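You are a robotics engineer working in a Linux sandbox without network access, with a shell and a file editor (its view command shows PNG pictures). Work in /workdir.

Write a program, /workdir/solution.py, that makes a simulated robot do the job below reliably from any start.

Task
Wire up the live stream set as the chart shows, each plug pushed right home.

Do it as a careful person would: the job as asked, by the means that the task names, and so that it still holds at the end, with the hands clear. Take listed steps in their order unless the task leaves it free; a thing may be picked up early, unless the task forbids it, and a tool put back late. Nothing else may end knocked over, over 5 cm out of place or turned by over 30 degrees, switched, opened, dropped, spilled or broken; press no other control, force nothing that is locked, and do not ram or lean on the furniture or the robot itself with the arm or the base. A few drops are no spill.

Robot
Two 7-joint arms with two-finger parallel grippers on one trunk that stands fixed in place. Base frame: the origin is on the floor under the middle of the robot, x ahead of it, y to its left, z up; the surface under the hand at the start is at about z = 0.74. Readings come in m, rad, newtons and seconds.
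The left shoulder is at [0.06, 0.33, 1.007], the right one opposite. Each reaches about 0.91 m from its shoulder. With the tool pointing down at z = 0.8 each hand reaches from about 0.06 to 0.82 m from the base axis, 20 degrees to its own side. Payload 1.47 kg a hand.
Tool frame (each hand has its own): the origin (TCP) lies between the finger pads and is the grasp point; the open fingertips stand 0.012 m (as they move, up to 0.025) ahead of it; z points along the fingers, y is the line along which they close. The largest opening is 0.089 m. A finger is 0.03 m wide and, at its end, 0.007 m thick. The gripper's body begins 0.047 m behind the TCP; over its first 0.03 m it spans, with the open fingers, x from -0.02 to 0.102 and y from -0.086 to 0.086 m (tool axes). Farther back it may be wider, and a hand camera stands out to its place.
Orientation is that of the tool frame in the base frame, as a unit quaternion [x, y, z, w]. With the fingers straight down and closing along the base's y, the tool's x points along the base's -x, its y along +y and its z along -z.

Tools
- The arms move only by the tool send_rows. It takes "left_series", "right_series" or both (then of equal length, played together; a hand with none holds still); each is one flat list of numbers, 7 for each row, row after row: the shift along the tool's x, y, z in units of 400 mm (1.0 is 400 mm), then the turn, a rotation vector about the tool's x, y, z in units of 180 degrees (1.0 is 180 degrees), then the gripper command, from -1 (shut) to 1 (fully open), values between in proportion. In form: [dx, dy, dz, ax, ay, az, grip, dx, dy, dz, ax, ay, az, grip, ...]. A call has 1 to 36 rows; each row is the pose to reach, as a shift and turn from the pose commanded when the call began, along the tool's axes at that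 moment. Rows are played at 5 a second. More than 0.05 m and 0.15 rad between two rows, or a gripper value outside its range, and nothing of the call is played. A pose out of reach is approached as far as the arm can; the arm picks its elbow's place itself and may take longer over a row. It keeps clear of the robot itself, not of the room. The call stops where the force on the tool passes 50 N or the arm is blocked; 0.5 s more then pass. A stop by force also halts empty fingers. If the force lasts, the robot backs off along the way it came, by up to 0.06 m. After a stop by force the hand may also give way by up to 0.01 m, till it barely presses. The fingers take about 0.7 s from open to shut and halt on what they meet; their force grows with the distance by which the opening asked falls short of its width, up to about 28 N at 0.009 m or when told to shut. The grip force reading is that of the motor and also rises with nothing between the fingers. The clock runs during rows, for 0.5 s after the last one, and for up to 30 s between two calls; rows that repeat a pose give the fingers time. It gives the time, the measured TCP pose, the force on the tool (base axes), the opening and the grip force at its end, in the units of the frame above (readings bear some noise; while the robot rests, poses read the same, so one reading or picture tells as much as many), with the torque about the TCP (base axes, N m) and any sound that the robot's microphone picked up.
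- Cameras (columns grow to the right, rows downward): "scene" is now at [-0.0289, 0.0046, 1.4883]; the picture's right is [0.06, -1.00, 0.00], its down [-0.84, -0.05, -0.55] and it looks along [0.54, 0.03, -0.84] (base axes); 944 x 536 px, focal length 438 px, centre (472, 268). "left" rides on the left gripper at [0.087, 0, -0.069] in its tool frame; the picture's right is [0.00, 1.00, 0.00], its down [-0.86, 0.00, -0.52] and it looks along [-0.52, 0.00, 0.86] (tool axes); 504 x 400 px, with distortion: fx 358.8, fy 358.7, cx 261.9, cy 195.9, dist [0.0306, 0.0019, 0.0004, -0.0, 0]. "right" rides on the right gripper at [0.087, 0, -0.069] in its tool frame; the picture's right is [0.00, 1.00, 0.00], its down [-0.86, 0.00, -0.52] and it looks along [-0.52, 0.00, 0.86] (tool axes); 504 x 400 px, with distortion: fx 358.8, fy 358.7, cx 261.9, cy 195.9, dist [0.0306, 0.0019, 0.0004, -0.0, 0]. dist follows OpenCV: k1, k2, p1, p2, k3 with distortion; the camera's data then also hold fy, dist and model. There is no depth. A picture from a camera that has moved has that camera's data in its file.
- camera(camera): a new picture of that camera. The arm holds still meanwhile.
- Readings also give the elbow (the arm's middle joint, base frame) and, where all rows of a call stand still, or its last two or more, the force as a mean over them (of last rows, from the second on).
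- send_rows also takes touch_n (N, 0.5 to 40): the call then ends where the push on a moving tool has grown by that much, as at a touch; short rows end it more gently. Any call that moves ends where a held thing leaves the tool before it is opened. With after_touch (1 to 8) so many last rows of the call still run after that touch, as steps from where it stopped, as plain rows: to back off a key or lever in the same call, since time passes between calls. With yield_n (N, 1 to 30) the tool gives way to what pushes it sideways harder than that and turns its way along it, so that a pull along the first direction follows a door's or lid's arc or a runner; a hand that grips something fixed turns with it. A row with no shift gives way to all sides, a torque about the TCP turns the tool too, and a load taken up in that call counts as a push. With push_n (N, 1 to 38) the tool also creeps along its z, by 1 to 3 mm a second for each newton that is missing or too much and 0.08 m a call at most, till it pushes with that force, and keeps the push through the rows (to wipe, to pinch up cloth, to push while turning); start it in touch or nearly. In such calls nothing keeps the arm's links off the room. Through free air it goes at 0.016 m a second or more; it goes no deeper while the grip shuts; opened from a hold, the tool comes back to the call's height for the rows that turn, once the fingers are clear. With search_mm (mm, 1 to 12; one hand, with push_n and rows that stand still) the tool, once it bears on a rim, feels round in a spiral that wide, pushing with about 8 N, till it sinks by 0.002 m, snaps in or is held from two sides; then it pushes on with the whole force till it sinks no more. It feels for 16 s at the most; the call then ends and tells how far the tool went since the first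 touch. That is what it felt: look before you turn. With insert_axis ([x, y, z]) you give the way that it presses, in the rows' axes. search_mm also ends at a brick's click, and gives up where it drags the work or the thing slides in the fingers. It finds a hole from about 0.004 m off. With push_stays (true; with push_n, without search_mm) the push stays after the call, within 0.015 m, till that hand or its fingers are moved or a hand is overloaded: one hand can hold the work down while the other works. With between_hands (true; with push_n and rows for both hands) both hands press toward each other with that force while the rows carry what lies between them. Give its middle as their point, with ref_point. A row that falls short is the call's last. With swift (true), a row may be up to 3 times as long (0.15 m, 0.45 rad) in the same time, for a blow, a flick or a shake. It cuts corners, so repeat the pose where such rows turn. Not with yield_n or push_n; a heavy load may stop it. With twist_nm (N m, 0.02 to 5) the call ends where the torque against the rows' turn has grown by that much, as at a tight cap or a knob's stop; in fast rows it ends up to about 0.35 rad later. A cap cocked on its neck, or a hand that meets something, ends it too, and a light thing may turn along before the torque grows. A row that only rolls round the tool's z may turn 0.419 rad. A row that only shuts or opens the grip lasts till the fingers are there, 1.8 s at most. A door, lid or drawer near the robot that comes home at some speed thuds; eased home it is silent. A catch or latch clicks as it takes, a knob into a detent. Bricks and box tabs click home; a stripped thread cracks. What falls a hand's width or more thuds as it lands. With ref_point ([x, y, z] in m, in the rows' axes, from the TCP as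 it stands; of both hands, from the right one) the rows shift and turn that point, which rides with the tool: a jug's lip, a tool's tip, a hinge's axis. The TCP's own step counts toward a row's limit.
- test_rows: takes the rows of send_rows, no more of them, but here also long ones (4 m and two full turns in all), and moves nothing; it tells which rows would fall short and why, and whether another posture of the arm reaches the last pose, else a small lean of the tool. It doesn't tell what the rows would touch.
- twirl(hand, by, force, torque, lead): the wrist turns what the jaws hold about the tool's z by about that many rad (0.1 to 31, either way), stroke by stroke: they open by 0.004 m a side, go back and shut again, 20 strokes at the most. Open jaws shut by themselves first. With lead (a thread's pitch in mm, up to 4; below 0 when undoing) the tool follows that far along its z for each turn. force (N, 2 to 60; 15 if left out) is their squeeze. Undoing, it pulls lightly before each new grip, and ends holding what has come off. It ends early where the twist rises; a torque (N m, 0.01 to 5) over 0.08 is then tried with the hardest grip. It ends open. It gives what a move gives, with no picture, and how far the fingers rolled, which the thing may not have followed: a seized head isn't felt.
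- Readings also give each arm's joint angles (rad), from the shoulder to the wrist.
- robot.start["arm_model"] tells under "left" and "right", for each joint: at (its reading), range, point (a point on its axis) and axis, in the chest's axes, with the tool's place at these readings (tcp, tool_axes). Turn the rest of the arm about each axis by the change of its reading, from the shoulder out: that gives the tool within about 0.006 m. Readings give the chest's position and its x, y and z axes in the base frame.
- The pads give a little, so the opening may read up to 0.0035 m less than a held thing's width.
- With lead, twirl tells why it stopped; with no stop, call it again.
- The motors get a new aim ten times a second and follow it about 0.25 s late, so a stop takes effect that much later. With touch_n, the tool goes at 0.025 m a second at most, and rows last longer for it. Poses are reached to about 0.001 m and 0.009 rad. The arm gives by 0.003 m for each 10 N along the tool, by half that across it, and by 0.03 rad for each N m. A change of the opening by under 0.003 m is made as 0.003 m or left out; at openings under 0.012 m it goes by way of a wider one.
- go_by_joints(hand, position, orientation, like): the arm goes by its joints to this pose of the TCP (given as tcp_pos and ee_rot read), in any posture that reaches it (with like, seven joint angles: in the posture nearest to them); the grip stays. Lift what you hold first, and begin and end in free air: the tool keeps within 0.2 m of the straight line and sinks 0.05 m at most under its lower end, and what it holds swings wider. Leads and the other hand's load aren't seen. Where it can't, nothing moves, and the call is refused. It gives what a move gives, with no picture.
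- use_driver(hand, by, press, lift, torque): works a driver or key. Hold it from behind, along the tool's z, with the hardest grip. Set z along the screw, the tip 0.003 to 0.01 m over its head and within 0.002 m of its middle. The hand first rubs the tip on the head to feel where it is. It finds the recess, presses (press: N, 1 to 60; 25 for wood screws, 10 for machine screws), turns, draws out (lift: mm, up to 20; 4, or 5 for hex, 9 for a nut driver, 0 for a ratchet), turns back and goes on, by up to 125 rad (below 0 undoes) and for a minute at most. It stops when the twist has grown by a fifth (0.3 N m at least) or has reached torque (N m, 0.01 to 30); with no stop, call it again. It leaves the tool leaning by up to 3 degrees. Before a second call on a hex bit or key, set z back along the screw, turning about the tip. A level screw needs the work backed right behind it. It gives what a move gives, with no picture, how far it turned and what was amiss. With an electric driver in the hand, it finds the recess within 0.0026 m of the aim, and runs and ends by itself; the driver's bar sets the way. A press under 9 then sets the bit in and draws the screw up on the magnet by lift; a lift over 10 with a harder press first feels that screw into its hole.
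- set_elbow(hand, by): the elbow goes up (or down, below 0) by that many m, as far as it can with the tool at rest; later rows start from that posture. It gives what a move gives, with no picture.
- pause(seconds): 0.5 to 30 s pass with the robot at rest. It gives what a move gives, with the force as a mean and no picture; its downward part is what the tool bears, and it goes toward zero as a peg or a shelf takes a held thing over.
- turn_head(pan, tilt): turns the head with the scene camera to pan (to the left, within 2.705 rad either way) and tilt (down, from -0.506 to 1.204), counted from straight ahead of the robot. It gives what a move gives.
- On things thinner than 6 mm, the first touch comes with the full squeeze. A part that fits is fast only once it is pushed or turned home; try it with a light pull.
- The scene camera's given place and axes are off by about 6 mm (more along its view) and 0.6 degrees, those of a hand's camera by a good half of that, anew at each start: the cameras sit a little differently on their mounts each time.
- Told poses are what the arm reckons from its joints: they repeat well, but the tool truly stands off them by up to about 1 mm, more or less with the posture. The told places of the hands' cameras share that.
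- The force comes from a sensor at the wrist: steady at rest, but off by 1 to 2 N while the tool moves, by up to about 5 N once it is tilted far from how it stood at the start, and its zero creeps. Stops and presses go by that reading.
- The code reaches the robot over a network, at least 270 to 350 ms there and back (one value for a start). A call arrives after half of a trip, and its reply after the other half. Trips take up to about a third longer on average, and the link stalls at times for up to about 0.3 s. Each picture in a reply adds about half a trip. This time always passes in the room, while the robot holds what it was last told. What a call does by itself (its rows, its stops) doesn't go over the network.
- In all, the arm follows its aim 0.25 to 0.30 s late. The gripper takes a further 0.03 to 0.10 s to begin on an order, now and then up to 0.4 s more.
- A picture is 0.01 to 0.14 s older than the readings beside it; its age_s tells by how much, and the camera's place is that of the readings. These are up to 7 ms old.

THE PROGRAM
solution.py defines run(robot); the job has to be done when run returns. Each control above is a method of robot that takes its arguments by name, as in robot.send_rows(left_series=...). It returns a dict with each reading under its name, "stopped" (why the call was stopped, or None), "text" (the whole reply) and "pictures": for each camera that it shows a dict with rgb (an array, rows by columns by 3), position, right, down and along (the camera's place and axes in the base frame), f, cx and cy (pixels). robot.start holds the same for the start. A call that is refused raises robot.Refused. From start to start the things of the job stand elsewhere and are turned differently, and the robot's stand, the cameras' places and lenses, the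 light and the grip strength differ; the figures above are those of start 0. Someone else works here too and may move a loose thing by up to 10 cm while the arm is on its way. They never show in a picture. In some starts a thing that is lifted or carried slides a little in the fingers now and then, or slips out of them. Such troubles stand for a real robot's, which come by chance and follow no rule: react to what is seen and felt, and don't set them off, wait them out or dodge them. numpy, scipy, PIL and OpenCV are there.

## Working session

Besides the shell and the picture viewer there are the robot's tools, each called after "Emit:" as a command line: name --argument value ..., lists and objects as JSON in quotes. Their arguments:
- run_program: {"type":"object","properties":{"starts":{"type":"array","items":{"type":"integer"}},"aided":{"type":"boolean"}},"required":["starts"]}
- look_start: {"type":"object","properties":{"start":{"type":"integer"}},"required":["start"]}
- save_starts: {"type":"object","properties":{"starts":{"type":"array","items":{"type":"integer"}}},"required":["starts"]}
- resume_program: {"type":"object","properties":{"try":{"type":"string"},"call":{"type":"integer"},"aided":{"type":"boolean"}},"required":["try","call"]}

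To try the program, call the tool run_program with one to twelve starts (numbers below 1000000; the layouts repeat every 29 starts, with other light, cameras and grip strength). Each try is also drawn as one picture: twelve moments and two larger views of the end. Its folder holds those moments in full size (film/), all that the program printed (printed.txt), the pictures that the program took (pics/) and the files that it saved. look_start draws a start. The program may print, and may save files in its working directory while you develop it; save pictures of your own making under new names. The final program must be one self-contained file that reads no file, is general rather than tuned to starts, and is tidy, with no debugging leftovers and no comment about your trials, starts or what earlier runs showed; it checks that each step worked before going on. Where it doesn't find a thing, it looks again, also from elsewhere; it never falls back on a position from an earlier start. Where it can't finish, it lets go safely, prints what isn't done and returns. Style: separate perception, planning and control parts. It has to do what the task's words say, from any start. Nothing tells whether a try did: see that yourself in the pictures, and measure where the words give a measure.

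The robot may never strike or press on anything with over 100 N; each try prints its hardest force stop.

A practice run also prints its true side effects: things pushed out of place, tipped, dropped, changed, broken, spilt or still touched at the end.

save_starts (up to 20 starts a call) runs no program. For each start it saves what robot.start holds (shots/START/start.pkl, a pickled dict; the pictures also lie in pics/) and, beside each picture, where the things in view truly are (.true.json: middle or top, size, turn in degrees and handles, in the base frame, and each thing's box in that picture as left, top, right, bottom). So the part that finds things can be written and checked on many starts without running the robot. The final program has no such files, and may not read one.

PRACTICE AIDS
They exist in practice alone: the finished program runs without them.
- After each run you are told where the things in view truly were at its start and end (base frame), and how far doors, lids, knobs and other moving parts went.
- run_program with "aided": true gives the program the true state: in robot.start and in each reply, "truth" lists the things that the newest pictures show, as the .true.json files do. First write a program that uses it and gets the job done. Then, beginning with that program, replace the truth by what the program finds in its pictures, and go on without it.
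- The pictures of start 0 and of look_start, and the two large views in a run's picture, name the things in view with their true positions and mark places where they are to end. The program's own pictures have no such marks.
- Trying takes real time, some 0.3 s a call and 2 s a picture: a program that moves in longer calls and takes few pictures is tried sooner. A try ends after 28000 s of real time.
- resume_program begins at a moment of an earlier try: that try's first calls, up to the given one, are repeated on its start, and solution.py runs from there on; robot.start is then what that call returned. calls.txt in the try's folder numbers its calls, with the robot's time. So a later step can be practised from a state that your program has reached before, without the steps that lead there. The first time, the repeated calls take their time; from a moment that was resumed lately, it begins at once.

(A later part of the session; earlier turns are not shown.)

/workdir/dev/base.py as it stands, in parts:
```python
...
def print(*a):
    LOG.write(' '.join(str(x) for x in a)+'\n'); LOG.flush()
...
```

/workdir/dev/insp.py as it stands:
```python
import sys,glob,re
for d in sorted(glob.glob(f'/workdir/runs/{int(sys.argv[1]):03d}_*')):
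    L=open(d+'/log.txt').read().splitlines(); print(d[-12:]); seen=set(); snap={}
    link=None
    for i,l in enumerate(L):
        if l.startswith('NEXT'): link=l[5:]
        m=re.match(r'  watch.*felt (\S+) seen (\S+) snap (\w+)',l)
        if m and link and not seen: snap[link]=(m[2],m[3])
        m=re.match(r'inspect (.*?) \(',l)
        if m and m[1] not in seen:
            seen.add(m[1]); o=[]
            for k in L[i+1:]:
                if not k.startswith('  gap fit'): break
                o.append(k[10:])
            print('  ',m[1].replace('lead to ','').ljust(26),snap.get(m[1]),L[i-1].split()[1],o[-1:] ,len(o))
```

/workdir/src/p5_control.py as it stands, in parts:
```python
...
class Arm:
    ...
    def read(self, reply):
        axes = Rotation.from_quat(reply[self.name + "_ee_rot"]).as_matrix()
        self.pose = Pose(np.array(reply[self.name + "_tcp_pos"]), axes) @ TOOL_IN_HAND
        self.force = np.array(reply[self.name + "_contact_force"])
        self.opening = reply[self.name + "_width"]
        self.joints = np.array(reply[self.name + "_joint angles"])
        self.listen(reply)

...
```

```bash
cd /workdir; python3 dev/insp.py 25 | cut -c1-250; grep -n 'NEXT\|SETBACK' runs/025_start63/log.txt | tail -8; L=$(grep -n 'NEXT green lead to mixer LIVE' runs/025_start63/log.txt | tail -1 | cut -d: -f1); sed -n "$L,\$p" runs/025_start63/log.txt | grep -v 'test \|changed' | sed 's/J \[[^]]*\]//' | cut -c1-210 | sed -n 18,135p
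```

```text
/025_start32
   purple microphone OUT      ('-0.1', 'True') 113 ['0.71 [0.0, -0.2, 0.0] [0.1, -0.5, 0.2]'] 1
   purple mixer MIC           ('-0.7', 'True') 114 ['0.71 [-0.2, 0.1, 0.0] [0.1, 2.2, 0.3]'] 1
   red mixer POWER            ('-0.4', 'True') 115 ['0.68 [-0.7, -0.4, -0.0] [0.2, 0.1, 2.1]'] 1
   green mixer LIVE           ('-1.7', 'True') 116 ['0.7 [-0.7, -0.3, -0.0] [0.0, 4.3, 0.5]'] 1
   red charger SOUND          ('-1.0', 'True') 117 ['0.68 [-0.3, -0.2, -0.0] [0.0, 0.0, 1.3]'] 1
   blue charger PHONE         ('-1.3', 'True') 118 ['0.67 [-0.0, -0.0, -0.0] [-0.1, 0.5, 1.4]'] 1
   yellow charger LAMP        ('-2.9', 'True') 119 ['0.73 [0.0, -0.1, -0.0] [0.0, -0.5, 0.6]'] 1
   green phone dock AUDIO     ('-0.8', 'True') 120 ['0.72 [0.1, -0.4, -0.0] [0.0, 1.3, -0.6]'] 1
   blue phone dock POWER      ('-1.6', 'True') 121 ['0.65 [0.1, -0.1, -0.0] [0.2, -0.1, -0.6]'] 1
   yellow ring light POWER    ('0.3', 'True') 122 ['0.72 [-0.2, -0.0, 0.0] [-0.0, -1.2, -0.7]'] 1
/025_start53
   purple microphone OUT      ('1.3', 'True') 117 ['0.66 [0.0, -0.3, -0.0] [0.0, 0.3, 0.4]'] 1
   purple mixer MIC           ('-0.3', 'True') 118 ['0.67 [-0.1, -0.0, -0.0] [0.1, 2.3, 0.3]'] 1
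   red mixer POWER            ('-0.4', 'True') 119 ['0.67 [-0.1, -0.5, -0.0] [0.2, 1.1, -0.0]'] 1
   green mixer LIVE           ('-1.1', 'True') 120 ['0.69 [-0.4, -0.3, -0.0] [0.1, 3.7, 0.5]'] 1
   red charger SOUND          ('-1.7', 'True') 121 ['0.68 [0.1, -0.4, -0.0] [0.2, 0.1, 0.1]'] 1
   blue charger PHONE         ('-1.0', 'True') 122 ['0.67 [-0.0, -0.2, -0.0] [-0.0, 0.9, 1.1]'] 1
   yellow charger LAMP        ('-0.1', 'True') 123 ['0.71 [0.1, -0.1, -0.0] [0.1, 0.7, -0.1]'] 1
   green phone dock AUDIO     ('-1.3', 'True') 124 ['0.71 [0.3, -0.2, -0.0] [0.0, 1.5, -1.2]'] 1
   blue phone dock POWER      ('-1.8', 'True') 125 ['0.69 [0.1, -0.3, -0.0] [0.2, 1.3, -0.3]'] 1
   yellow ring light POWER    ('-0.2', 'True') 126 ['0.72 [0.1, -0.1, 0.0] [0.0, -0.0, -0.7]'] 1
/025_start57
   purple microphone OUT      ('-0.3', 'True') 108 ['0.65 [0.1, -0.1, -0.0] [-0.0, -0.8, 0.3]'] 1
   purple mixer MIC           ('-0.9', 'True') 109 ['0.71 [-0.1, -0.2, -0.0] [0.1, 1.9, 0.2]'] 1
   red mixer POWER            ('0.0', 'True') 110 ['0.66 [-0.1, -0.2, -0.0] [-0.1, 0.4, 0.2]'] 1
   green mixer LIVE           ('-0.8', 'True') 111 ['0.71 [-0.4, -0.3, -0.0] [0.0, 2.5, 0.6]'] 1
   red charger SOUND          ('-1.7', 'True') 112 ['0.68 [0.2, -0.2, -0.0] [0.1, 0.9, -0.8]'] 1
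   blue charger PHONE         ('-1.6', 'True') 113 ['0.68 [0.2, -0.1, -0.0] [-0.2, 1.4, 1.4]'] 1
   yellow charger LAMP        ('-0.3', 'True') 114 ['0.71 [-0.1, 0.0, -0.0] [-0.0, 0.3, 1.1]'] 1
   green phone dock AUDIO     ('-0.5', 'True') 115 ['0.71 [-0.6, -0.3, -0.0] [0.0, 4.5, 0.4]'] 1
   blue phone dock POWER      ('-0.6', 'True') 116 ['0.69 [-0.1, 0.1, -0.0] [-0.0, 0.5, -0.6]'] 1
   yellow ring light POWER    ('-2.2', 'True') 117 ['0.73 [0.1, -0.1, -0.0] [0.0, -0.2, -0.7]'] 1
/025_start63
   green mixer LIVE           ('-6.4', 'False') 104 ['0.71 [-2.1, 0.0, -0.0] [-0.0, 3.0, -1.1]'] 1
   green phone dock AUDIO     None 124 ['0.71 [-1.5, -0.6, -0.0] [-0.1, 1.2, 1.5]'] 1
   purple microphone OUT      ('0.6', 'True') 129 ['0.69 [-0.2, -0.1, -0.0] [0.0, 1.2, 0.1]'] 1
   purple mixer MIC           ('-0.6', 'True') 130 ['0.72 [-0.2, -0.2, -0.0] [-0.0, 2.2, 0.1]'] 1
   red mixer POWER            ('-1.0', 'True') 131 ['0.66 [-0.6, -0.0, -0.0] [0.1, 1.6, -1.7]'] 1
   red charger SOUND          ('-2.0', 'True') 133 ['0.69 [0.1, -0.3, -0.0] [0.1, -0.3, 1.1]'] 1
   blue charger PHONE         ('-2.2', 'True') 134 ['0.66 [0.3, -0.2, -0.0] [0.2, 0.9, 0.9]'] 1
   yellow charger LAMP        ('-2.1', 'True') 135 ['0.73 [-0.2, -0.1, -0.0] [0.0, 0.8, 1.4]'] 1
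   blue phone dock POWER      ('0.3', 'True') 137 ['0.68 [-0.3, -0.0, -0.0] [0.0, 0.0, -0.9]'] 1
   yellow ring light POWER    ('-0.3', 'True') 138 ['0.73 [-0.1, -0.1, -0.0] [0.0, 1.5, -0.3]'] 1
489:NEXT yellow lead to charger LAMP
536:NEXT yellow lead to ring light POWER
582:NEXT green lead to mixer LIVE
601:SETBACK ['green lead to mixer LIVE'] the plug had to be laid out first
614:NEXT green lead to mixer LIVE
740:NEXT green lead to phone dock AUDIO
760:SETBACK ['green lead to phone dock AUDIO'] the plug had to be laid out first
772:NEXT green lead to phone dock AUDIO
      view 95 left
  sight (709.4, 180.4, 10.2) (709.1, 179.4, 10.6)
  held 0.6 [0.6, 0.2, -0.0] [-0.0, -2.5, -0.1]
      . l 638.0 [680.9, 107.7, 794.3] [10.9, 0.1, -0.1] err [-0.7, 0.5, -0.4] 0.1 F [-0.3, 0.7, 0.1] w 12.1  
      view 96 left
  held 0.61 [0.5, 0.1, -0.0] [-0.0, -1.5, 0.1]
  touch [0.0, 0.0] depth 7.8 at [-6.2, -0.5, -0.5]
      . l 646.4 [700.1, 109.2, 793.5] [10.7, 0.8, 0.1] err [-6.8, -2.3, -0.3] 0.5 F [-8.0, -0.2, 1.6] w 12.1  
      view 97 left
  creep 0.8 0.12
  gap fit 0.53 [-3.3, -0.6, -0.0] [-0.2, -1.8, -0.3]
  watch creep [1.5, -0.5] (710.6, 178.9, 10.6) felt 3.2 seen 3.3 snap False
  DOWN
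      . l 652.6 [704.1, 109.1, 792.9] [10.9, 0.8, -0.2] err [-6.3, -3.1, 1.3] 0.5 F [-9.3, 0.0, 3.6] w 12.1  
      view 98 left
  creep 0.75 0.12
  gap fit 0.58 [-1.8, 0.4, -0.1] [-0.1, -1.3, -0.1]
  watch creep [3.4, -2.4] (712.5, 177.0, 10.6) felt 0.7 seen 1.8 snap False
      . l 659.0 [707.5, 108.9, 792.5] [11.1, 0.8, 0.1] err [-6.2, -3.8, 2.5] 0.5 F [-7.0, -1.1, 4.0] w 11.6  
      view 99 left
  creep 0.72 0.12
  gap fit 0.53 [-0.3, 0.7, -0.1] [-0.1, -1.3, 0.4]
  watch creep [4.9, -2.8] (714.0, 176.5, 10.6) felt -1.2 seen 0.3 snap False
      . l 661.1 [706.7, 109.1, 792.5] [11.1, 0.8, 0.3] err [-0.7, 0.4, -0.0] 0.2 F [4.9, -2.3, -2.6] w 11.6  
      swung right [589.6, -142.7, 899.5] [-0.2, 0.8, -0.5] [ 0.112  0.377  0.262  1.761 -0.113  1.019 -1.941]
  hold green lead to mixer LIVE right roll -0.45 spot [55.0, -82.5] z [-0.47 -0.81  0.34] cam [0.17 0.3  0.94] room 9.6
      . l 667.0 [704.2, 117.2, 790.8] [11.0, 0.8, -25.5] err [-1.7, 0.5, 0.9] 0.4 F [-0.0, 3.1, 0.5] w 11.6  
      . r 671.3 [674.5, 39.1, 869.5] [-119.9, 70.0, 0.1] err [-0.7, 0.6, 0.8] 0.1 F [1.1, -2.0, -0.4] w 0.0  
      . r 677.9 [775.0, 89.0, 839.8] [-119.9, 70.0, 0.1] err [0.9, 1.1, 0.1] 0.1 F [1.1, -1.2, -0.1] w 0.0  
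  steady touch [-0.0, -1.8, 6.5]
      . r 680.5 [774.5, 89.8, 842.6] [-119.8, 70.1, 0.3] err [-1.9, 0.3, 0.6] 0.2 F [1.5, -0.1, 1.5] w 0.0  
      . r 685.4 [588.7, -140.4, 900.3] [-45.2, 0.3, -0.1] err [-2.3, 1.0, 0.8] 0.4 F [0.0, 0.1, -0.1] w 0.0  
      . l 687.5 [704.8, 109.6, 792.6] [11.5, 1.0, 0.3] err [-2.5, 1.2, 0.1] 0.5 F [-1.8, 0.9, -0.3] w 11.6  
  hold green lead to mixer LIVE right roll -0.45 spot [32.5, -82.5] z [-0.32 -0.88  0.34] cam [-0.21  0.42  0.88] room 10.7
      . l 689.8 [703.8, 117.2, 790.8] [11.2, 1.0, -25.5] err [-2.1, 0.6, 0.9] 0.5 F [-4.2, 1.3, 0.1] w 11.6  
      . r 693.5 [654.5, 22.6, 880.6] [-63.3, 62.1, 43.1] err [0.5, 0.2, -0.3] 0.1 F [-0.3, -2.2, -1.1] w 0.0  
      . r 700.5 [756.7, 83.7, 842.1] [-63.2, 61.9, 43.1] err [0.3, 0.2, 0.6] 0.1 F [-0.2, -2.0, -1.0] w 0.0  
  steady touch [-0.0, -0.7, 1.6]
      . r 704.2 [756.9, 84.8, 830.5] [-64.0, 61.3, 42.3] err [-4.7, 1.6, 0.5] 0.7 F [-5.7, -0.8, 2.3] w 0.0  
      . r 705.8 [756.9, 84.9, 829.8] [-64.3, 60.8, 42.0] err [-9.5, 3.5, 1.7] 1.2 F [-10.7, 1.3, 3.0] w 0.0  
      . r 707.3 [757.8, 84.7, 829.7] [-64.4, 60.7, 42.2] err [-13.1, 6.2, 3.5] 1.3 F [-14.1, 1.5, 9.3] w 0.0  
      . r 708.6 [757.9, 84.8, 829.7] [-63.8, 60.5, 42.7] err [-16.6, 7.8, 2.3] 1.4 F [-20.5, 4.1, 9.8] w 0.0  
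      . r 709.7 [757.7, 84.9, 829.6] [-63.6, 60.3, 42.6] err [-17.8, 8.6, 1.7] 1.6 F [-15.0, 6.8, 1.9] w 0.0  
      . r 710.9 [758.3, 84.5, 829.7] [-64.1, 60.4, 42.5] err [-20.4, 9.0, 4.3] 1.6 F [-18.0, 2.5, 10.4] w 0.0  
      . r 712.2 [758.7, 84.4, 829.7] [-63.8, 60.4, 42.8] err [-22.4, 10.8, 3.1] 1.5 F [-19.2, 4.8, 8.4] w 0.0  
      . r 713.4 [758.6, 84.1, 829.8] [-63.2, 60.2, 43.5] err [-24.1, 11.4, 3.3] 1.7 F [-26.0, 10.6, 1.0] w 0.0  
      view 100 left
      . l 719.6 [705.6, 117.2, 790.9] [10.9, 1.2, -25.4] err [-6.8, -1.8, -0.0] 0.4 F [-7.8, 0.3, 3.8] w 11.6  
      view 101 left
  creep 0.79 0.11
  gap fit 0.43 [-1.8, 1.3, -0.1] [-0.1, 0.3, 0.5]
  watch creep [0.9, -0.1] (715.0, 176.5, 10.6) felt 0.8 seen 1.8 snap False
      . l 725.8 [710.6, 117.9, 791.2] [10.6, 1.5, -25.5] err [-8.2, -4.2, -2.0] 0.5 F [-6.8, -2.2, 0.3] w 11.6  
      view 102 left
  creep 0.65 0.11
  gap fit 0.42 [-0.8, -0.5, -0.0] [-0.1, 1.8, 1.0]
  watch creep [3.8, 3.0] (717.8, 179.6, 10.6) felt -0.7 seen 0.8 snap False
      . l 732.2 [717.5, 119.6, 791.3] [10.9, 1.7, -25.7] err [-8.3, -3.9, -2.2] 0.7 F [-8.6, -2.3, 0.3] w 11.6  
      view 103 left
  creep 0.26 0.11
  gap fit 0.4 [6.4, -0.2, -0.1] [-0.0, 1.0, 1.9]
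  watch creep False None felt -7.8 seen -6.4 snap False
      . l 734.5 [715.1, 120.0, 791.3] [11.4, 1.4, -25.6] err [-2.3, 0.8, 0.3] 0.6 F [2.2, -0.0, -1.5] w 11.6  
      . r 737.3 [758.0, 84.7, 829.6] [-63.1, 59.9, 43.7] err [-0.2, -0.7, -0.4] 0.4 F [-0.5, -2.1, -1.0] w 0.0  
      . r 738.5 [755.8, 85.1, 842.2] [-62.5, 61.9, 43.8] err [-0.6, -0.9, -0.3] 0.4 F [-0.2, -2.3, -1.3] w 0.0  
      . r 743.2 [589.2, -141.9, 900.3] [-45.5, -0.1, 0.2] err [-0.8, 0.3, 0.8] 0.6 F [-0.1, 0.6, -0.3] w 0.0  
      . l 745.2 [716.3, 112.1, 793.1] [12.1, 1.8, 0.1] err [-2.6, 0.8, -0.6] 0.8 F [-3.6, 1.3, -1.8] w 11.6  
      . r 749.7 [302.2, -502.0, 980.5] [-64.8, -0.1, -0.4] err [2.7, 1.1, 0.5] 0.4 F [-0.4, 0.1, -0.3] w 88.7  
      . l 750.8 [715.4, 112.1, 793.2] [12.4, 1.8, -0.0] err [-0.9, 0.2, 0.1] 0.4 F [2.9, -1.5, -3.3] w 11.6  
      . l 752.9 [715.5, 112.1, 793.2] [12.5, 1.9, 0.1] err [-0.8, 0.2, 0.1] 0.5 F [-0.4, 0.6, 0.7] w 23.6  
      . l 754.3 [713.9, 112.9, 846.6] [12.5, 1.9, 0.1] err [-2.2, 1.3, -0.5] 0.5 F [-0.5, 0.4, 0.4] w 23.6  
      . l 756.4 [701.0, 108.7, 848.0] [10.4, -0.1, 0.2] err [0.5, -0.6, 1.0] 0.3 F [-0.4, 0.4, 0.7] w 88.4  
      view 104 left
inspect green lead to mixer LIVE (717.8, 179.6, 10.6) (718.7, 180.6, 13.6)
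  gap fit 0.71 [-2.1, 0.0, -0.0] [-0.0, 3.0, -1.1]
      . l 759.7 [712.6, 111.7, 818.5] [13.7, -0.1, 0.2] err [-0.0, 0.5, -0.5] 0.3 F [-0.3, 0.4, 0.8] w 24.5  
      . l 762.0 [712.8, 110.5, 794.4] [13.7, -0.1, -0.4] err [-0.1, -0.7, 0.4] 0.4 F [-0.5, 0.2, 0.9] w 24.5  
      . l 763.6 [712.7, 110.7, 794.6] [13.7, 0.0, -0.3] err [-0.2, -0.5, 0.6] 0.3 F [-0.8, 1.2, 1.0] w 12.1  
  width 12.1 z 0.6
      view 105 left
      . l 769.8 [718.3, 112.2, 794.6] [13.6, 0.5, -0.4] err [-2.2, -2.6, 0.5] 0.7 F [-5.8, -2.5, 1.6] w 11.6  [('heard', 'snap')]
      . l 772.4 [720.3, 113.1, 794.4] [13.8, 0.5, 0.1] err [-0.7, -0.3, 0.1] 0.5 F [-3.4, -1.2, 0.8] w 11.6  
      view 106 left
  creep 0.81 0.17
  gap fit 0.52 [2.7, 1.1, -0.0] [-0.0, 0.1, 0.3]
  watch creep [3.8, -0.2] (722.5, 180.4, 13.6) felt -1.8 seen -2.7 snap True
      . l 774.0 [720.3, 113.3, 794.5] [13.8, 0.6, -0.2] err [0.0, 0.2, 0.1] 0.3 F [-1.9, -1.7, 0.9] w 11.6  
      . l 775.7 [720.5, 112.9, 794.9] [13.8, 0.6, -0.2] err [0.1, -0.2, 0.5] 0.3 F [-0.2, 0.5, 0.7] w 23.6  
      . l 777.3 [720.9, 112.6, 847.6] [13.8, 0.6, -0.2] err [0.5, -0.6, 0.6] 0.3 F [-0.2, 0.6, 1.1] w 23.6  
      . l 782.3 [298.8, 499.6, 980.4] [64.8, -0.0, -0.2] err [-0.9, 0.9, 0.4] 0.2 F [0.2, 0.4, 0.5] w 88.7  
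      view 107 scene
      . l 787.1 [614.5, 168.5, 855.9] [7.1, 0.3, 0.1] err [1.4, 1.0, -1.1] 0.5 F [-0.3, 0.5, 0.6] w 88.7  
      view 108 left
device mixer (722.5, 180.4, 13.6) (721.8, 181.3, 15.0)
  loose green [(0.78, 'mini jack', [564.0, -58.0], -34.5)]
  rank green lead to phone dock AUDIO buried 0.00 hemmed 1.00 fence 0.0
NEXT green lead to phone dock AUDIO
      . l 792.0 [299.6, 500.4, 978.7] [64.9, 0.2, -0.3] err [0.2, 0.5, -1.3] 0.4 F [0.0, 0.2, 0.8] w 88.7  
      . r 796.3 [524.5, -56.9, 862.7] [0.2, -0.0, 0.3] err [-1.5, 1.1, 1.7] 0.4 F [0.0, 0.5, -0.3] w 88.7  
      view 109 right
      . r 798.9 [593.2, -11.3, 850.8] [0.1, 0.0, -0.1] err [0.2, -0.3, -0.2] 0.2 F [0.1, 0.4, -0.2] w 88.7  
      view 110 right
      . r 801.5 [592.9, -100.4, 851.4] [-0.2, -0.1, -0.1] err [-0.1, 0.6, 0.4] 0.3 F [0.1, 0.3, 0.0] w 88.7  
      view 111 right
  measure mini jack 0.59 [-0.0, -0.0, 0.1] [-0.0, 1.9, 0.3]
  examined ('mini jack', [561.1, -55.8, 746.0], -35.9, 'rough off', [2.9, -2.2, -0.0])
  grasp green lead to phone dock AUDIO right LOOSE cost 3.8 open 22.0 angles [-35.9, 0.0, 0.0] hold [9.0, 0.0, -20.5] place [635.9, -145.1, 746.0]
      . r 806.4 [564.4, -58.3, 791.1] [-35.6, 0.0, 0.0] err [-0.5, -0.1, -0.4] 0.2 F [-0.2, 0.5, -0.2] w 21.9  
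      . r 808.6 [565.0, -58.8, 766.5] [-35.6, 0.0, 0.0] err [0.3, -0.2, -0.0] 0.2 F [-0.2, 0.5, 0.0] w 21.9  
      . r 810.3 [565.1, -59.0, 766.4] [-36.0, 0.0, 0.0] err [0.5, -0.3, -0.1] 0.1 F [-0.2, 0.4, -0.1] w 12.1  
  width 12.1 z -0.1
      . r 814.0 [627.4, -145.6, 783.3] [-0.2, 0.1, -0.0] err [0.5, -0.5, 0.3] 0.3 F [0.1, 0.5, -0.3] w 12.1  
      . r 815.6 [626.9, -145.0, 767.8] [0.3, 0.1, 0.0] err [0.0, 0.1, -0.2] 0.4 F [0.2, 0.3, -0.1] w 12.1  
      . r 817.3 [627.0, -145.0, 768.0] [0.3, 0.1, 0.0] err [0.1, 0.1, 0.0] 0.4 F [0.3, 0.4, -0.2] w 24.5  
      . r 819.0 [626.4, -145.0, 846.6] [0.3, 0.1, 0.0] err [-0.5, 0.1, -0.4] 0.4 F [0.3, 0.3, -0.6] w 24.5  
SETBACK ['green lead to phone dock AUDIO'] the plug had to be laid out first
      . r 820.9 [626.7, -144.9, 846.9] [0.3, 0.0, 0.0] err [0.3, 0.1, 0.3] 0.0 F [0.1, 0.6, -0.2] w 88.7  
      . r 834.0 [359.5, -144.4, 995.8] [0.3, 0.0, 0.0] err [-0.5, 0.6, -0.8] 0.0 F [0.2, 0.6, -0.3] w 88.7  
```

View /workdir/runs/025_start63/film.png

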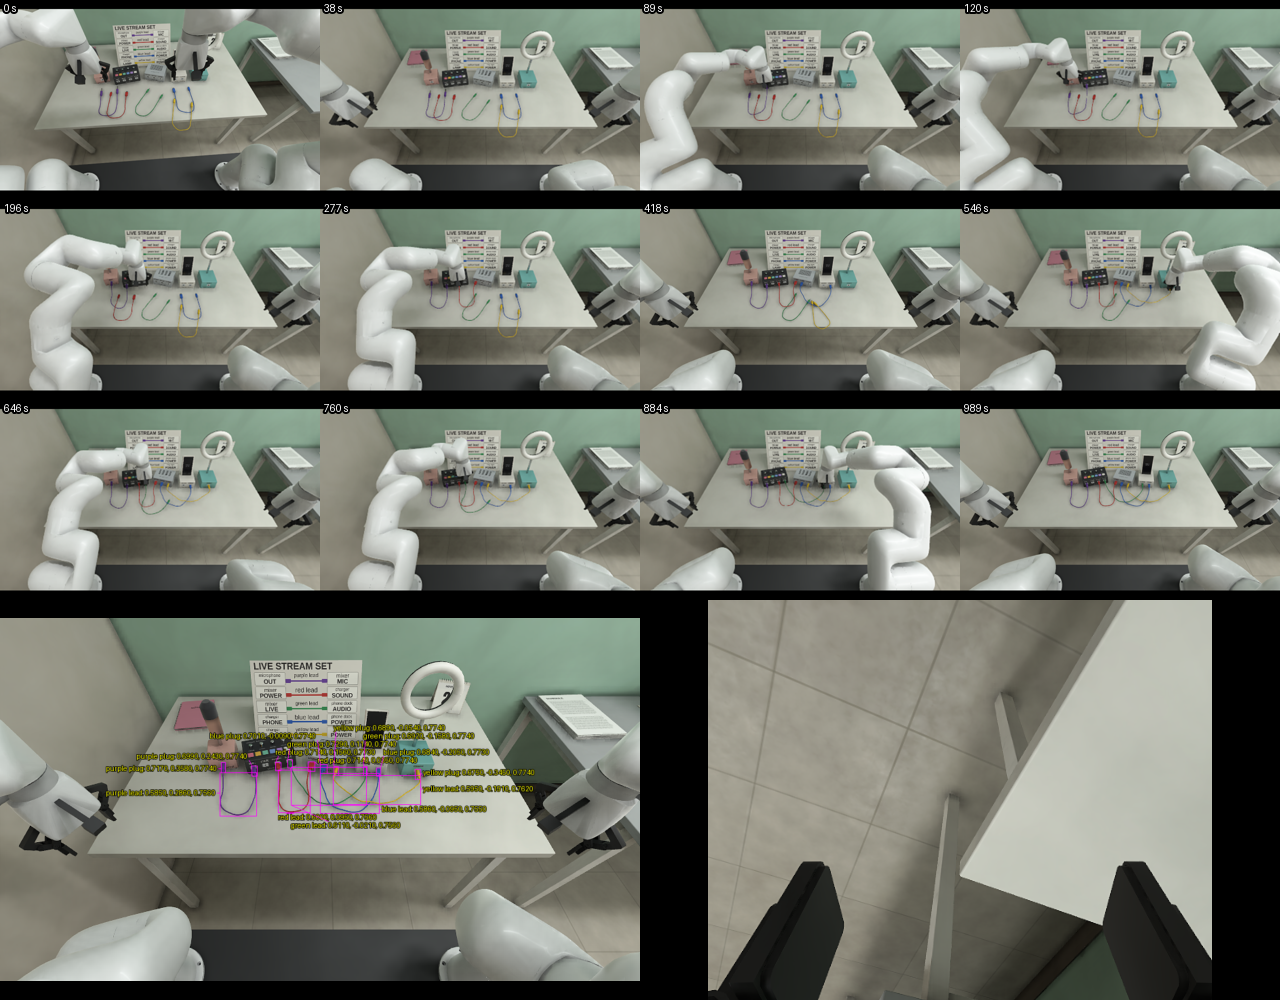

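```bash
cd /workdir; L=772; sed -n "$L,\$p" runs/025_start63/log.txt | grep -v 'test \|changed' | sed 's/J \[[^]]*\]//' | cut -c1-210 | sed -n 22,90p; sed -n "$L,\$p" runs/025_start63/log.txt | grep  'test ' | cut -c1-260 | head -20
```

```text
      view 118 right
  held 0.6 [0.2, -0.1, -0.0] [-0.0, -1.6, -0.2]
  touch [0.0, 0.0] depth 5.8 at [-8.2, 0.0, -0.9]
      . r 871.3 [663.7, -165.1, 793.6] [-1.1, 0.5, -0.3] err [-4.5, 0.7, -0.0] 0.3 F [-6.8, 0.6, 0.6] w 11.6  
      view 119 right
  creep 0.82 0.16
  gap fit 0.56 [-5.1, 0.0, -0.0] [0.0, -0.7, -0.1]
  watch creep [0.6, 0.0] (689.1, -189.5, -1.1) felt 4.6 seen 5.1 snap False
      . r 877.5 [667.9, -163.3, 793.9] [-0.8, 0.8, 0.2] err [-5.1, 2.8, -0.0] 0.8 F [-9.0, 2.0, 1.8] w 11.6  
      view 120 right
  creep 0.64 0.16
  gap fit 0.52 [-3.0, -0.5, -0.0] [-0.0, -1.0, 0.2]
  watch creep [2.4, 2.2] (690.8, -187.3, -1.1) felt 2.2 seen 3.0 snap False
  DOWN
      . r 883.8 [670.2, -162.3, 793.6] [-0.7, 0.7, 0.1] err [-5.3, 2.9, 1.7] 0.8 F [-9.2, 2.2, 2.4] w 11.6  
      view 121 right
  creep 0.48 0.16
  gap fit 0.5 [-3.2, -0.5, -0.0] [0.0, -1.0, 0.6]
  watch creep False (693.1, -186.0, -1.1) felt 2.1 seen 3.2 snap False
      . r 890.1 [675.0, -161.6, 793.4] [-1.0, 0.5, 0.1] err [-3.2, 2.9, 3.4] 0.4 F [-7.5, 2.1, 4.5] w 11.6  
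      view 122 right
  creep 0.53 0.16
  gap fit 0.48 [-1.1, -0.5, -0.0] [0.1, -0.9, 0.1]
  watch creep [7.1, 4.1] (695.5, -185.4, -1.1) felt -0.3 seen 1.1 snap False
      . r 891.9 [675.1, -161.8, 793.5] [-1.1, 0.7, 0.6] err [0.1, -0.2, 0.1] 0.5 F [1.6, 1.1, -2.3] w 11.6  
      swung left [589.7, 135.6, 900.0] [-0.3, 1.0, 0.0] [ 0.117  0.387  0.271  1.745 -0.119  1.026 -1.927]
      . l 901.1 [300.0, 499.1, 978.6] [64.9, -0.0, -0.2] err [-0.8, -0.4, -1.4] 0.2 F [0.2, 0.4, 0.7] w 88.7  
      . r 906.7 [679.7, -160.3, 793.6] [-1.0, 0.3, 0.3] err [-2.7, 2.3, 3.5] 0.3 F [-8.2, 1.0, 3.1] w 12.1  
      view 123 right
  creep 0.36 0.16
  gap fit 0.44 [3.4, 0.9, -0.0] [0.1, 0.3, -0.3]
  watch creep False None felt -3.6 seen -3.4 snap False
      . r 908.7 [679.6, -160.2, 793.5] [-1.1, 0.3, 0.1] err [-0.1, 0.1, -0.1] 0.3 F [0.8, 0.9, -2.9] w 12.1  
      . r 910.3 [679.6, -160.6, 794.6] [-1.1, 0.0, 0.7] err [-0.1, -0.3, 1.0] 0.5 F [0.2, 0.4, -0.1] w 23.6  
      . r 911.8 [679.4, -160.6, 847.7] [-1.1, 0.0, 0.7] err [-0.3, -0.3, 0.7] 0.5 F [-0.0, 0.2, -0.5] w 23.6  
      . r 914.0 [666.0, -161.2, 848.4] [-0.7, 0.1, -0.1] err [0.0, -0.4, 1.4] 0.4 F [0.2, 0.4, -0.1] w 88.7  
      view 124 right
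inspect green lead to phone dock AUDIO (695.5, -185.4, -1.1) (698.7, -184.0, -3.4)
  gap fit 0.71 [-1.5, -0.6, -0.0] [-0.1, 1.2, 1.5]
      . r 917.3 [678.2, -158.8, 818.1] [-3.8, -0.0, -0.1] err [-0.5, -0.1, -0.9] 0.4 F [0.3, 0.7, 0.0] w 24.0  
      . r 919.6 [678.8, -158.6, 794.2] [-3.3, -0.0, -0.1] err [0.1, 0.2, 0.2] 0.1 F [0.3, 0.5, -0.1] w 24.0  
      . r 921.3 [678.8, -158.9, 794.1] [-3.4, -0.0, -0.1] err [0.1, -0.1, 0.1] 0.1 F [-0.2, -0.0, -0.2] w 12.1  
  width 12.1 z 0.1
      view 125 right
      . r 927.6 [682.7, -157.5, 794.3] [-3.1, 0.3, -0.0] err [-2.2, 3.2, 0.4] 0.5 F [-6.3, 2.1, 2.0] w 11.6  [('heard', 'snap')]
      . r 930.1 [683.4, -157.5, 794.5] [-3.1, 0.6, 0.2] err [-2.4, 2.3, -0.0] 0.7 F [-6.4, 1.0, 2.2] w 11.6  
      view 126 right
  creep 0.79 0.27
  gap fit 0.47 [2.2, -0.8, -0.0] [0.0, 0.9, 0.3]
  watch creep [1.3, 2.4] (699.9, -181.6, -3.4) felt -1.9 seen -2.2 snap True
      . r 932.0 [683.4, -157.5, 794.5] [-3.2, 0.7, 0.1] err [0.0, 0.0, 0.0] 0.2 F [-2.7, -0.4, 1.1] w 11.6  
      . r 933.6 [684.1, -157.5, 794.4] [-3.2, 0.7, 0.1] err [0.7, 0.0, -0.1] 0.2 F [-0.0, 0.6, -0.1] w 23.6  
      . r 935.1 [683.9, -157.4, 847.3] [-3.2, 0.7, 0.2] err [0.5, 0.1, 0.3] 0.2 F [0.1, 0.6, -0.4] w 23.6  
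      . r 939.6 [300.7, -501.3, 979.5] [-65.0, -0.1, 0.1] err [1.5, 0.1, -0.5] 0.1 F [-0.5, 0.6, -0.4] w 88.7  
      view 127 scene
      . r 944.1 [589.4, -177.2, 857.3] [-1.5, -0.1, -0.1] err [-0.6, 1.2, 0.3] 0.3 F [0.1, 0.5, -0.4] w 88.7  
      view 128 right
device phone dock (699.9, -181.6, -3.4) (699.9, -181.7, -4.6)
      . r 948.6 [299.4, -500.5, 979.5] [-65.0, 0.1, -0.1] err [0.2, -0.8, -0.5] 0.1 F [-0.5, 0.3, -0.0] w 88.7  
      . l 952.5 [696.5, 354.0, 847.2] [11.7, -0.1, -0.4] err [0.5, 0.2, 0.2] 0.4 F [-0.3, 0.3, 1.0] w 88.7  
      view 129 left
inspect purple lead to microphone OUT (725.4, 359.8, 11.7) (724.5, 359.6, 11.8)
  gap fit 0.69 [-0.2, -0.1, -0.0] [0.0, 1.2, 0.1]
      . l 955.4 [675.4, 237.7, 846.5] [14.8, 0.2, 0.5] err [-0.2, 0.5, -0.5] 0.5 F [-0.2, 0.4, 1.0] w 88.7  
      view 130 left
inspect purple lead to mixer MIC (721.8, 181.3, 15.0) (722.9, 181.6, 15.2)
  gap fit 0.72 [-0.2, -0.2, -0.0] [-0.0, 2.2, 0.1]
      . l 958.1 [699.8, 151.8, 846.6] [15.4, -0.1, -0.1] err [-0.1, -0.7, -0.4] 0.3 F [-0.1, 0.3, 1.2] w 88.7  
      view 131 left
      test right [677.8, -161.3, 793.4] [-0.0, -0.0, -11.2] every row is in reach
      test right [684.2, -160.1, 793.5] [-1.2, 0.7, -5.0] every row is in reach
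      test right [688.3, -155.5, 793.6] [-3.4, 0.0, -11.2] every row is in reach
```

Emit:
run_program --starts '[122,125,127,128,131,133]'

```text
start 122: the program ran to its end; ended at 719 s after 335 calls; force stops 0; side effects: none; picture: runs/026_start122/film.png
truly, at the start (base frame, m): purple lead middle [0.426, 0.379, 0.743]; purple plug middle [0.544, 0.452, 0.747], turned -81.0 degrees; purple plug middle [0.56, 0.345, 0.747], turned -81.0 degrees; red lead middle [0.447, 0.121, 0.743]; red plug middle [0.56, 0.182, 0.745], turned -86.0 degrees; red plug middle [0.566, 0.074, 0.745], turned -86.0 degrees; green lead middle [0.326, 0.16, 0.739]; green plug middle [0.453, 0.21, 0.746], turned -91.0 degrees; green plug middle [0.437, 0.098, 0.746], turned -92.0 degrees; blue lead middle [0.397, -0.08, 0.743]; blue plug middle [0.477, 0.02, 0.745], turned -64.0 degrees; blue plug middle [0.525, -0.077, 0.745], turned -64.0 degrees; yellow lead middle [0.406, -0.285, 0.743]; yellow plug middle [0.498, -0.195, 0.746], turned -70.0 degrees; yellow plug middle [0.534, -0.297, 0.746], turned -70.0 degrees; microphone middle [0.708, 0.402, 0.863], turned -90.0 degrees
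truly, at the end (base frame, m): purple lead middle [0.52, 0.355, 0.756]; purple plug middle [0.647, 0.401, 0.774], turned -89.0 degrees; purple plug middle [0.644, 0.305, 0.774], turned -95.0 degrees; red lead middle [0.517, 0.149, 0.755]; red plug middle [0.629, 0.218, 0.774], turned -95.0 degrees; red plug middle [0.63, 0.077, 0.774], turned -89.0 degrees; green lead middle [0.539, 0.03, 0.761]; green plug middle [0.629, 0.174, 0.774], turned -96.0 degrees; green plug middle [0.638, -0.111, 0.774], turned -86.0 degrees; blue lead middle [0.524, -0.069, 0.754]; blue plug middle [0.63, 0.03, 0.774], turned -88.0 degrees; blue plug middle [0.637, -0.158, 0.773], turned -88.0 degrees; yellow lead middle [0.534, -0.154, 0.758]; yellow plug middle [0.633, -0.016, 0.774], turned -88.0 degrees; yellow plug middle [0.625, -0.295, 0.774], turned -90.0 degrees

start 125: the program ran to its end; ended at 777 s after 363 calls; force stops 0; side effects: none; picture: runs/026_start125/film.png
truly, at the start (base frame, m): purple lead middle [0.37, 0.294, 0.744]; purple plug middle [0.494, 0.355, 0.747], turned -87.0 degrees; purple plug middle [0.5, 0.248, 0.747], turned -86.0 degrees; red lead middle [0.405, 0.216, 0.743]; red plug middle [0.497, 0.306, 0.745], turned -69.0 degrees; red plug middle [0.532, 0.205, 0.745], turned -73.0 degrees; green lead middle [0.392, 0.112, 0.744]; green plug middle [0.52, 0.135, 0.746], turned -102.0 degrees; green plug middle [0.495, 0.032, 0.746], turned -105.0 degrees; blue lead middle [0.432, -0.136, 0.743]; blue plug middle [0.56, -0.128, 0.745], turned -111.0 degrees; blue plug middle [0.521, -0.229, 0.745], turned -111.0 degrees; yellow lead middle [0.302, -0.283, 0.742]; yellow plug middle [0.427, -0.256, 0.746], turned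 -103.0 degrees; yellow plug middle [0.404, -0.36, 0.746], turned -103.0 degrees; ring light middle [0.655, -0.345, 0.929], turned -90.0 degrees
truly, at the end (base frame, m): purple lead middle [0.502, 0.291, 0.758]; purple plug middle [0.624, 0.376, 0.774], turned -92.0 degrees; purple plug middle [0.617, 0.258, 0.774], turned -95.0 degrees; red lead middle [0.492, 0.149, 0.757]; red plug middle [0.601, 0.172, 0.774], turned -96.0 degrees; red plug middle [0.587, 0.042, 0.774], turned -98.0 degrees; green lead middle [0.546, -0.015, 0.766]; green plug middle [0.601, 0.127, 0.774], turned -95.0 degrees; green plug middle [0.684, -0.139, 0.774], turned -91.0 degrees; blue lead middle [0.528, -0.113, 0.755]; blue plug middle [0.582, -0.005, 0.774], turned -94.0 degrees; blue plug middle [0.679, -0.186, 0.774], turned -91.0 degrees; yellow lead middle [0.489, -0.194, 0.756]; yellow plug middle [0.579, -0.051, 0.774], turned -95.0 degrees; yellow plug middle [0.575, -0.345, 0.774], turned -90.0 degrees; ring light middle [0.655, -0.345, 0.929], turned -90.0 degrees

start 127: the program ran to its end; ended at 1057 s after 499 calls; force stops 0; side effects: none; picture: runs/026_start127/film.png
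truly, at the start (base frame, m): purple lead middle [0.403, 0.353, 0.743]; purple plug middle [0.51, 0.441, 0.747], turned -74.0 degrees; purple plug middle [0.541, 0.337, 0.747], turned -74.0 degrees; red lead middle [0.437, 0.217, 0.742]; red plug middle [0.552, 0.255, 0.745], turned -90.0 degrees; red plug middle [0.552, 0.147, 0.745], turned -90.0 degrees; green lead middle [0.372, 0.058, 0.743]; green plug middle [0.459, 0.145, 0.746], turned -80.0 degrees; green plug middle [0.509, 0.045, 0.746], turned -68.0 degrees; blue lead middle [0.357, 0.029, 0.743]; blue plug middle [0.471, 0.095, 0.745], turned -82.0 degrees; blue plug middle [0.474, -0.008, 0.745], turned -82.0 degrees; yellow lead middle [0.308, -0.213, 0.742]; yellow plug middle [0.418, -0.146, 0.746], turned -83.0 degrees; yellow plug middle [0.43, -0.252, 0.746], turned -83.0 degrees; ring light middle [0.641, -0.259, 0.929], turned -100.0 degrees
truly, at the end (base frame, m): purple lead middle [0.523, 0.413, 0.756]; purple plug middle [0.687, 0.469, 0.774], turned -77.0 degrees; purple plug middle [0.596, 0.345, 0.774], turned -82.0 degrees; red lead middle [0.481, 0.183, 0.755]; red plug middle [0.601, 0.256, 0.774], turned -81.0 degrees; red plug middle [0.581, 0.098, 0.773], turned -75.0 degrees; green lead middle [0.539, 0.066, 0.767]; green plug middle [0.611, 0.213, 0.774], turned -81.0 degrees; green plug middle [0.667, -0.052, 0.774], turned -86.0 degrees; blue lead middle [0.551, -0.065, 0.775]; blue plug middle [0.592, 0.053, 0.774], turned -72.0 degrees; blue plug middle [0.666, -0.099, 0.773], turned -86.0 degrees; yellow lead middle [0.488, -0.124, 0.755]; yellow plug middle [0.606, 0.01, 0.774], turned -74.0 degrees; yellow plug middle [0.564, -0.24, 0.774], turned -102.0 degrees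; ring light middle [0.643, -0.257, 0.929], turned -102.0 degrees

start 128: the program ran to its end; ended at 640 s after 339 calls; force stops 0; side effects: none; picture: runs/026_start128/film.png
truly, at the start (base frame, m): purple lead middle [0.476, 0.418, 0.743]; purple plug middle [0.595, 0.487, 0.747], turned -83.0 degrees; purple plug middle [0.609, 0.379, 0.747], turned -83.0 degrees; red lead middle [0.469, 0.257, 0.743]; red plug middle [0.593, 0.29, 0.745], turned -100.0 degrees; red plug middle [0.574, 0.183, 0.745], turned -100.0 degrees; green lead middle [0.409, 0.242, 0.742]; green plug middle [0.56, 0.238, 0.746], turned -106.0 degrees; green plug middle [0.443, 0.109, 0.746], turned -142.0 degrees; blue lead middle [0.465, 0.104, 0.743]; blue plug middle [0.588, 0.121, 0.745], turned -110.0 degrees; blue plug middle [0.563, 0.016, 0.745], turned -109.0 degrees; yellow lead middle [0.389, -0.134, 0.741]; yellow plug middle [0.505, -0.077, 0.746], turned -88.0 degrees; yellow plug middle [0.508, -0.184, 0.746], turned -88.0 degrees; ring light middle [0.746, -0.254, 0.929], turned -97.0 degrees
truly, at the end (base frame, m): purple lead middle [0.564, 0.39, 0.756]; purple plug middle [0.682, 0.465, 0.774], turned -90.0 degrees; purple plug middle [0.694, 0.341, 0.774], turned -80.0 degrees; red lead middle [0.626, 0.138, 0.796]; red plug middle [0.702, 0.252, 0.773], turned -77.0 degrees; red plug middle [0.71, 0.13, 0.773], turned -103.0 degrees; green lead middle [0.599, 0.073, 0.758]; green plug middle [0.714, 0.211, 0.774], turned -79.0 degrees; green plug middle [0.68, -0.066, 0.774], turned -90.0 degrees; blue lead middle [0.583, 0.0, 0.755]; blue plug middle [0.698, 0.086, 0.774], turned -104.0 degrees; blue plug middle [0.677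, -0.114, 0.774], turned -90.0 degrees; yellow lead middle [0.587, -0.088, 0.759]; yellow plug middle [0.687, 0.042, 0.773], turned -106.0 degrees; yellow plug middle [0.666, -0.244, 0.774], turned -97.0 degrees

start 131: the program ran to its end; ended at 670 s after 332 calls; force stops 0; side effects: none; picture: runs/026_start131/film.png
truly, at the start (base frame, m): purple lead middle [0.47, 0.25, 0.743]; purple plug middle [0.573, 0.342, 0.747], turned -71.0 degrees; purple plug middle [0.608, 0.239, 0.747], turned -71.0 degrees; red lead middle [0.425, 0.085, 0.745]; red plug middle [0.553, 0.143, 0.745], turned -79.0 degrees; red plug middle [0.527, 0.038, 0.745], turned -82.0 degrees; green lead middle [0.493, 0.033, 0.744]; green plug middle [0.609, 0.097, 0.746], turned -84.0 degrees; green plug middle [0.616, -0.011, 0.746], turned -88.0 degrees; blue lead middle [0.431, -0.04, 0.743]; blue plug middle [0.556, -0.057, 0.746], turned -124.0 degrees; blue plug middle [0.501, -0.151, 0.745], turned -124.0 degrees; yellow lead middle [0.425, -0.396, 0.743]; yellow plug middle [0.521, -0.311, 0.746], turned -73.0 degrees; yellow plug middle [0.552, -0.414, 0.746], turned -73.0 degrees; phone dock middle [0.725, -0.227, 0.844], turned -101.0 degrees
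truly, at the end (base frame, m): purple lead middle [0.565, 0.26, 0.756]; purple plug middle [0.674, 0.317, 0.774], turned -97.0 degrees; purple plug middle [0.705, 0.201, 0.774], turned -98.0 degrees; red lead middle [0.566, 0.055, 0.756]; red plug middle [0.683, 0.115, 0.774], turned -97.0 degrees; red plug middle [0.675, -0.019, 0.774], turned -90.0 degrees; green lead middle [0.571, -0.047, 0.758]; green plug middle [0.682, 0.071, 0.774], turned -98.0 degrees; green plug middle [0.661, -0.191, 0.774], turned -100.0 degrees; blue lead middle [0.552, -0.135, 0.754]; blue plug middle [0.675, -0.065, 0.773], turned -90.0 degrees; blue plug middle [0.649, -0.237, 0.774], turned -100.0 degrees; yellow lead middle [0.582, -0.252, 0.76]; yellow plug middle [0.676, -0.111, 0.774], turned -90.0 degrees; yellow plug middle [0.675, -0.395, 0.774], turned -90.0 degrees

start 133: the program ran to its end; ended at 824 s after 391 calls; force stops 0; side effects: none; picture: runs/026_start133/film.png
truly, at the start (base frame, m): purple lead middle [0.384, 0.348, 0.743]; purple plug middle [0.522, 0.344, 0.747], turned -114.0 degrees; purple plug middle [0.477, 0.246, 0.747], turned -114.0 degrees; red lead middle [0.366, 0.058, 0.743]; red plug middle [0.461, 0.144, 0.745], turned -73.0 degrees; red plug middle [0.493, 0.041, 0.745], turned -73.0 degrees; green lead middle [0.405, 0.006, 0.743]; green plug middle [0.506, 0.089, 0.746], turned -75.0 degrees; green plug middle [0.534, -0.016, 0.746], turned -75.0 degrees; blue lead middle [0.297, -0.186, 0.741]; blue plug middle [0.416, -0.13, 0.745], turned -89.0 degrees; blue plug middle [0.41, -0.234, 0.745], turned -85.0 degrees; yellow lead middle [0.286, -0.296, 0.742]; yellow plug middle [0.412, -0.283, 0.746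], turned -108.0 degrees; yellow plug middle [0.382, -0.383, 0.746], turned -109.0 degrees; mixer middle [0.653, 0.132, 0.779], turned -90.0 degrees
truly, at the end (base frame, m): purple lead middle [0.489, 0.257, 0.757]; purple plug middle [0.636, 0.31, 0.774], turned -75.0 degrees; purple plug middle [0.589, 0.201, 0.774], turned -92.0 degrees; red lead middle [0.47, 0.041, 0.755]; red plug middle [0.579, 0.114, 0.773], turned -92.0 degrees; red plug middle [0.586, -0.033, 0.774], turned -90.0 degrees; green lead middle [0.49, -0.078, 0.761]; green plug middle [0.581, 0.069, 0.774], turned -91.0 degrees; green plug middle [0.579, -0.217, 0.774], turned -89.0 degrees; blue lead middle [0.489, -0.159, 0.757]; blue plug middle [0.586, -0.078, 0.774], turned -90.0 degrees; blue plug middle [0.576, -0.264, 0.774], turned -91.0 degrees; yellow lead middle [0.485, -0.256, 0.761]; yellow plug middle [0.587, -0.125, 0.774], turned -88.0 degrees; yellow plug middle [0.575, -0.395, 0.774], turned -90.0 degrees; ring light middle [0.655, -0.395, 0.929], turned -90.0 degrees
```

```bash
cd /workdir; cat > dev/sum.py <<'EOF'
import sys,glob,re
import numpy as np
for d in sorted(glob.glob(f'/workdir/runs/{int(sys.argv[1]):03d}_*')):
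    L=open(d+'/log.txt').read().splitlines()
    print('==',d.split('/')[-1],open(d+'/printed.txt').read().strip())
    first={};last={};insp={};link=None;snaps=0
    for i,l in enumerate(L):
        if l.startswith('SETBACK') or l.startswith('  hold '): print('   ',i,l[:110])
        if "'heard'" in l and 'snap' in l: snaps+=1
        for w in ('thud','crack','leant','left the','slid','slip'):
            if w in l and l.startswith('      .'): print('   !',i,l[:30],l[l.index('[(')-1:][:200])
        m=re.match(r'device (.*?) \(.*\((.*), (.*), (.*)\)$',l)
        if m: first.setdefault(m[1],np.array(m.groups()[1:],float))
        m=re.match(r'inspect (.* to (microphone|mixer|charger|phone dock|ring light) \w+) .*\(.*\((.*), (.*), (.*)\)$',l)
        if m: last[m[2]]=np.array(m.groups()[2:],float); link=m[1]; insp[link]=L[i+1].split()[2:4]
    print('    snaps',snaps,'gaps',[ (-float(v[1].strip('[,'))) for v in insp.values()],'minfit',min(float(v[0]) for v in insp.values()))
    print('    moved',{k[:3]:(round(float(np.hypot(*(last[k]-first[k])[:2]))),round(float((last[k]-first[k])[2]),1)) for k in last})
EOF
python3 dev/sum.py 26; python3 dev/sum.py 25
```

```text
== 026_start122 
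    snaps 10 gaps [-0.1, 0.1, 0.1, 0.5, -0.3, -0.2, -0.0, -0.1, 1.3, -0.1] minfit 0.67
    moved {'mic': (3, 0.1), 'mix': (2, 0.7), 'cha': (1, -0.2), 'pho': (3, 0.8), 'rin': (0, 0.1)}
== 026_start125 
    313   hold purple lead to microphone OUT right roll -0.45 spot [10.0, -40.0] z [-0.53 -0.63  0.57] cam [-0.85  0.4
   ! 457       . r 505.8 [674.8, -186.4  [('the right forearm leant on something, up to 7 N', '')]
    snaps 10 gaps [0.1, 0.1, 0.1, 0.4, 0.0, -0.1, -0.0, -0.3, -0.6, -0.0] minfit 0.64
    moved {'mic': (2, 0.8), 'mix': (1, 0.4), 'cha': (3, -0.9), 'pho': (1, 0.5), 'rin': (1, -0.1)}
== 026_start127 
   ! 521       . r 579.3 [663.9, -100.6  [('the right forearm leant on something, up to 6 N', '')]
    787 SETBACK ['green lead to mixer LIVE'] the plug had to be laid out first
    867 SETBACK ['green lead to phone dock AUDIO'] the plug had to be laid out first
    snaps 10 gaps [0.0, 0.0, 0.2, 0.5, 0.1, 0.4, 0.1, 0.3, -0.2, -0.0] minfit 0.64
    moved {'mic': (78, 3.7), 'mix': (0, 0.1), 'cha': (27, 12.5), 'pho': (2, 0.3), 'rin': (5, -2.3)}
== 026_start128 
    snaps 10 gaps [-0.1, 0.2, 0.7, 0.7, 0.1, -0.2, 0.5, -0.1, 0.2, 0.2] minfit 0.65
    moved {'mic': (0, 0.3), 'mix': (0, 0.3), 'cha': (3, -0.4), 'pho': (3, 0.7), 'rin': (0, 0.1)}
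== 026_start131 
    530 SETBACK ['green lead to phone dock AUDIO'] the plug had to be laid out first
    snaps 10 gaps [-0.3, 0.1, 0.8, 0.4, -0.1, 0.1, 0.1, -0.1, -0.2, -0.0] minfit 0.67
    moved {'mic': (0, 0.1), 'mix': (0, 0.1), 'cha': (2, -0.2), 'pho': (2, 0.7), 'rin': (1, 0.0)}
== 026_start133 
    185   hold purple lead to microphone OUT right roll -0.45 spot [6.2, -37.0] z [-0.44 -0.76  0.47] cam [0.   0.52 0
    668 SETBACK ['green lead to phone dock AUDIO'] the plug had to be laid out first
    snaps 10 gaps [-0.3, 0.2, 0.4, 0.4, -0.1, -0.1, 0.5, 0.1, 0.2, 0.2] minfit 0.67
    moved {'mic': (3, 0.8), 'mix': (4, -1.2), 'cha': (2, 0.8), 'pho': (2, 0.8), 'rin': (0, -0.1)}
== 025_start32 
    545 SETBACK ['red lead to charger SOUND'] the plug had to be laid out first
    605   hold green lead to mixer LIVE right roll -0.45 spot [50.2, -83.6] z [ 0.   -0.82  0.57] cam [-0.26  0.55  0.
    snaps 10 gaps [-0.0, 0.2, 0.7, 0.7, 0.3, 0.0, -0.0, -0.1, -0.1, 0.2] minfit 0.65
    moved {'mic': (2, 0.4), 'mix': (3, 0.3), 'cha': (1, -0.3), 'pho': (2, 0.6), 'rin': (0, -0.1)}
== 025_start53 
    403 SETBACK ['yellow lead to ring light POWER'] the plug had to be laid out first
    617 SETBACK ['green lead to phone dock AUDIO'] the plug had to be laid out first
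    snaps 10 gaps [-0.0, 0.1, 0.1, 0.4, -0.1, 0.0, -0.1, -0.3, -0.1, -0.1] minfit 0.66
    moved {'mic': (3, 0.1), 'mix': (1, 0.2), 'cha': (3, -0.7), 'pho': (2, 0.2), 'rin': (1, -0.1)}
== 025_start57 
    622 SETBACK ['green lead to phone dock AUDIO'] the plug had to be laid out first
    snaps 10 gaps [-0.1, 0.1, 0.1, 0.4, -0.2, -0.2, 0.1, 0.6, 0.1, -0.1] minfit 0.65
    moved {'mic': (1, 0.5), 'mix': (2, 0.4), 'cha': (2, 0.3), 'pho': (4, 1.1), 'rin': (1, 0.2)}
== 025_start63 
    471 SETBACK ['yellow lead to ring light POWER'] the plug had to be laid out first
    600 SETBACK ['green lead to mixer LIVE'] the plug had to be laid out first
    659   hold green lead to mixer LIVE right roll -0.45 spot [55.0, -82.5] z [-0.47 -0.81  0.34] cam [0.17 0.3  0.94]
    669   hold green lead to mixer LIVE right roll -0.45 spot [32.5, -82.5] z [-0.32 -0.88  0.34] cam [-0.21  0.42  0.
    759 SETBACK ['green lead to phone dock AUDIO'] the plug had to be laid out first
    snaps 10 gaps [0.6, -0.1, 0.2, 0.2, 0.6, -0.1, -0.3, 0.2, 0.3, 0.1] minfit 0.66
    moved {'mix': (16, 5.1), 'pho': (14, -4.5), 'mic': (3, 0.1), 'cha': (3, 0.1), 'rin': (1, 0.0)}
```

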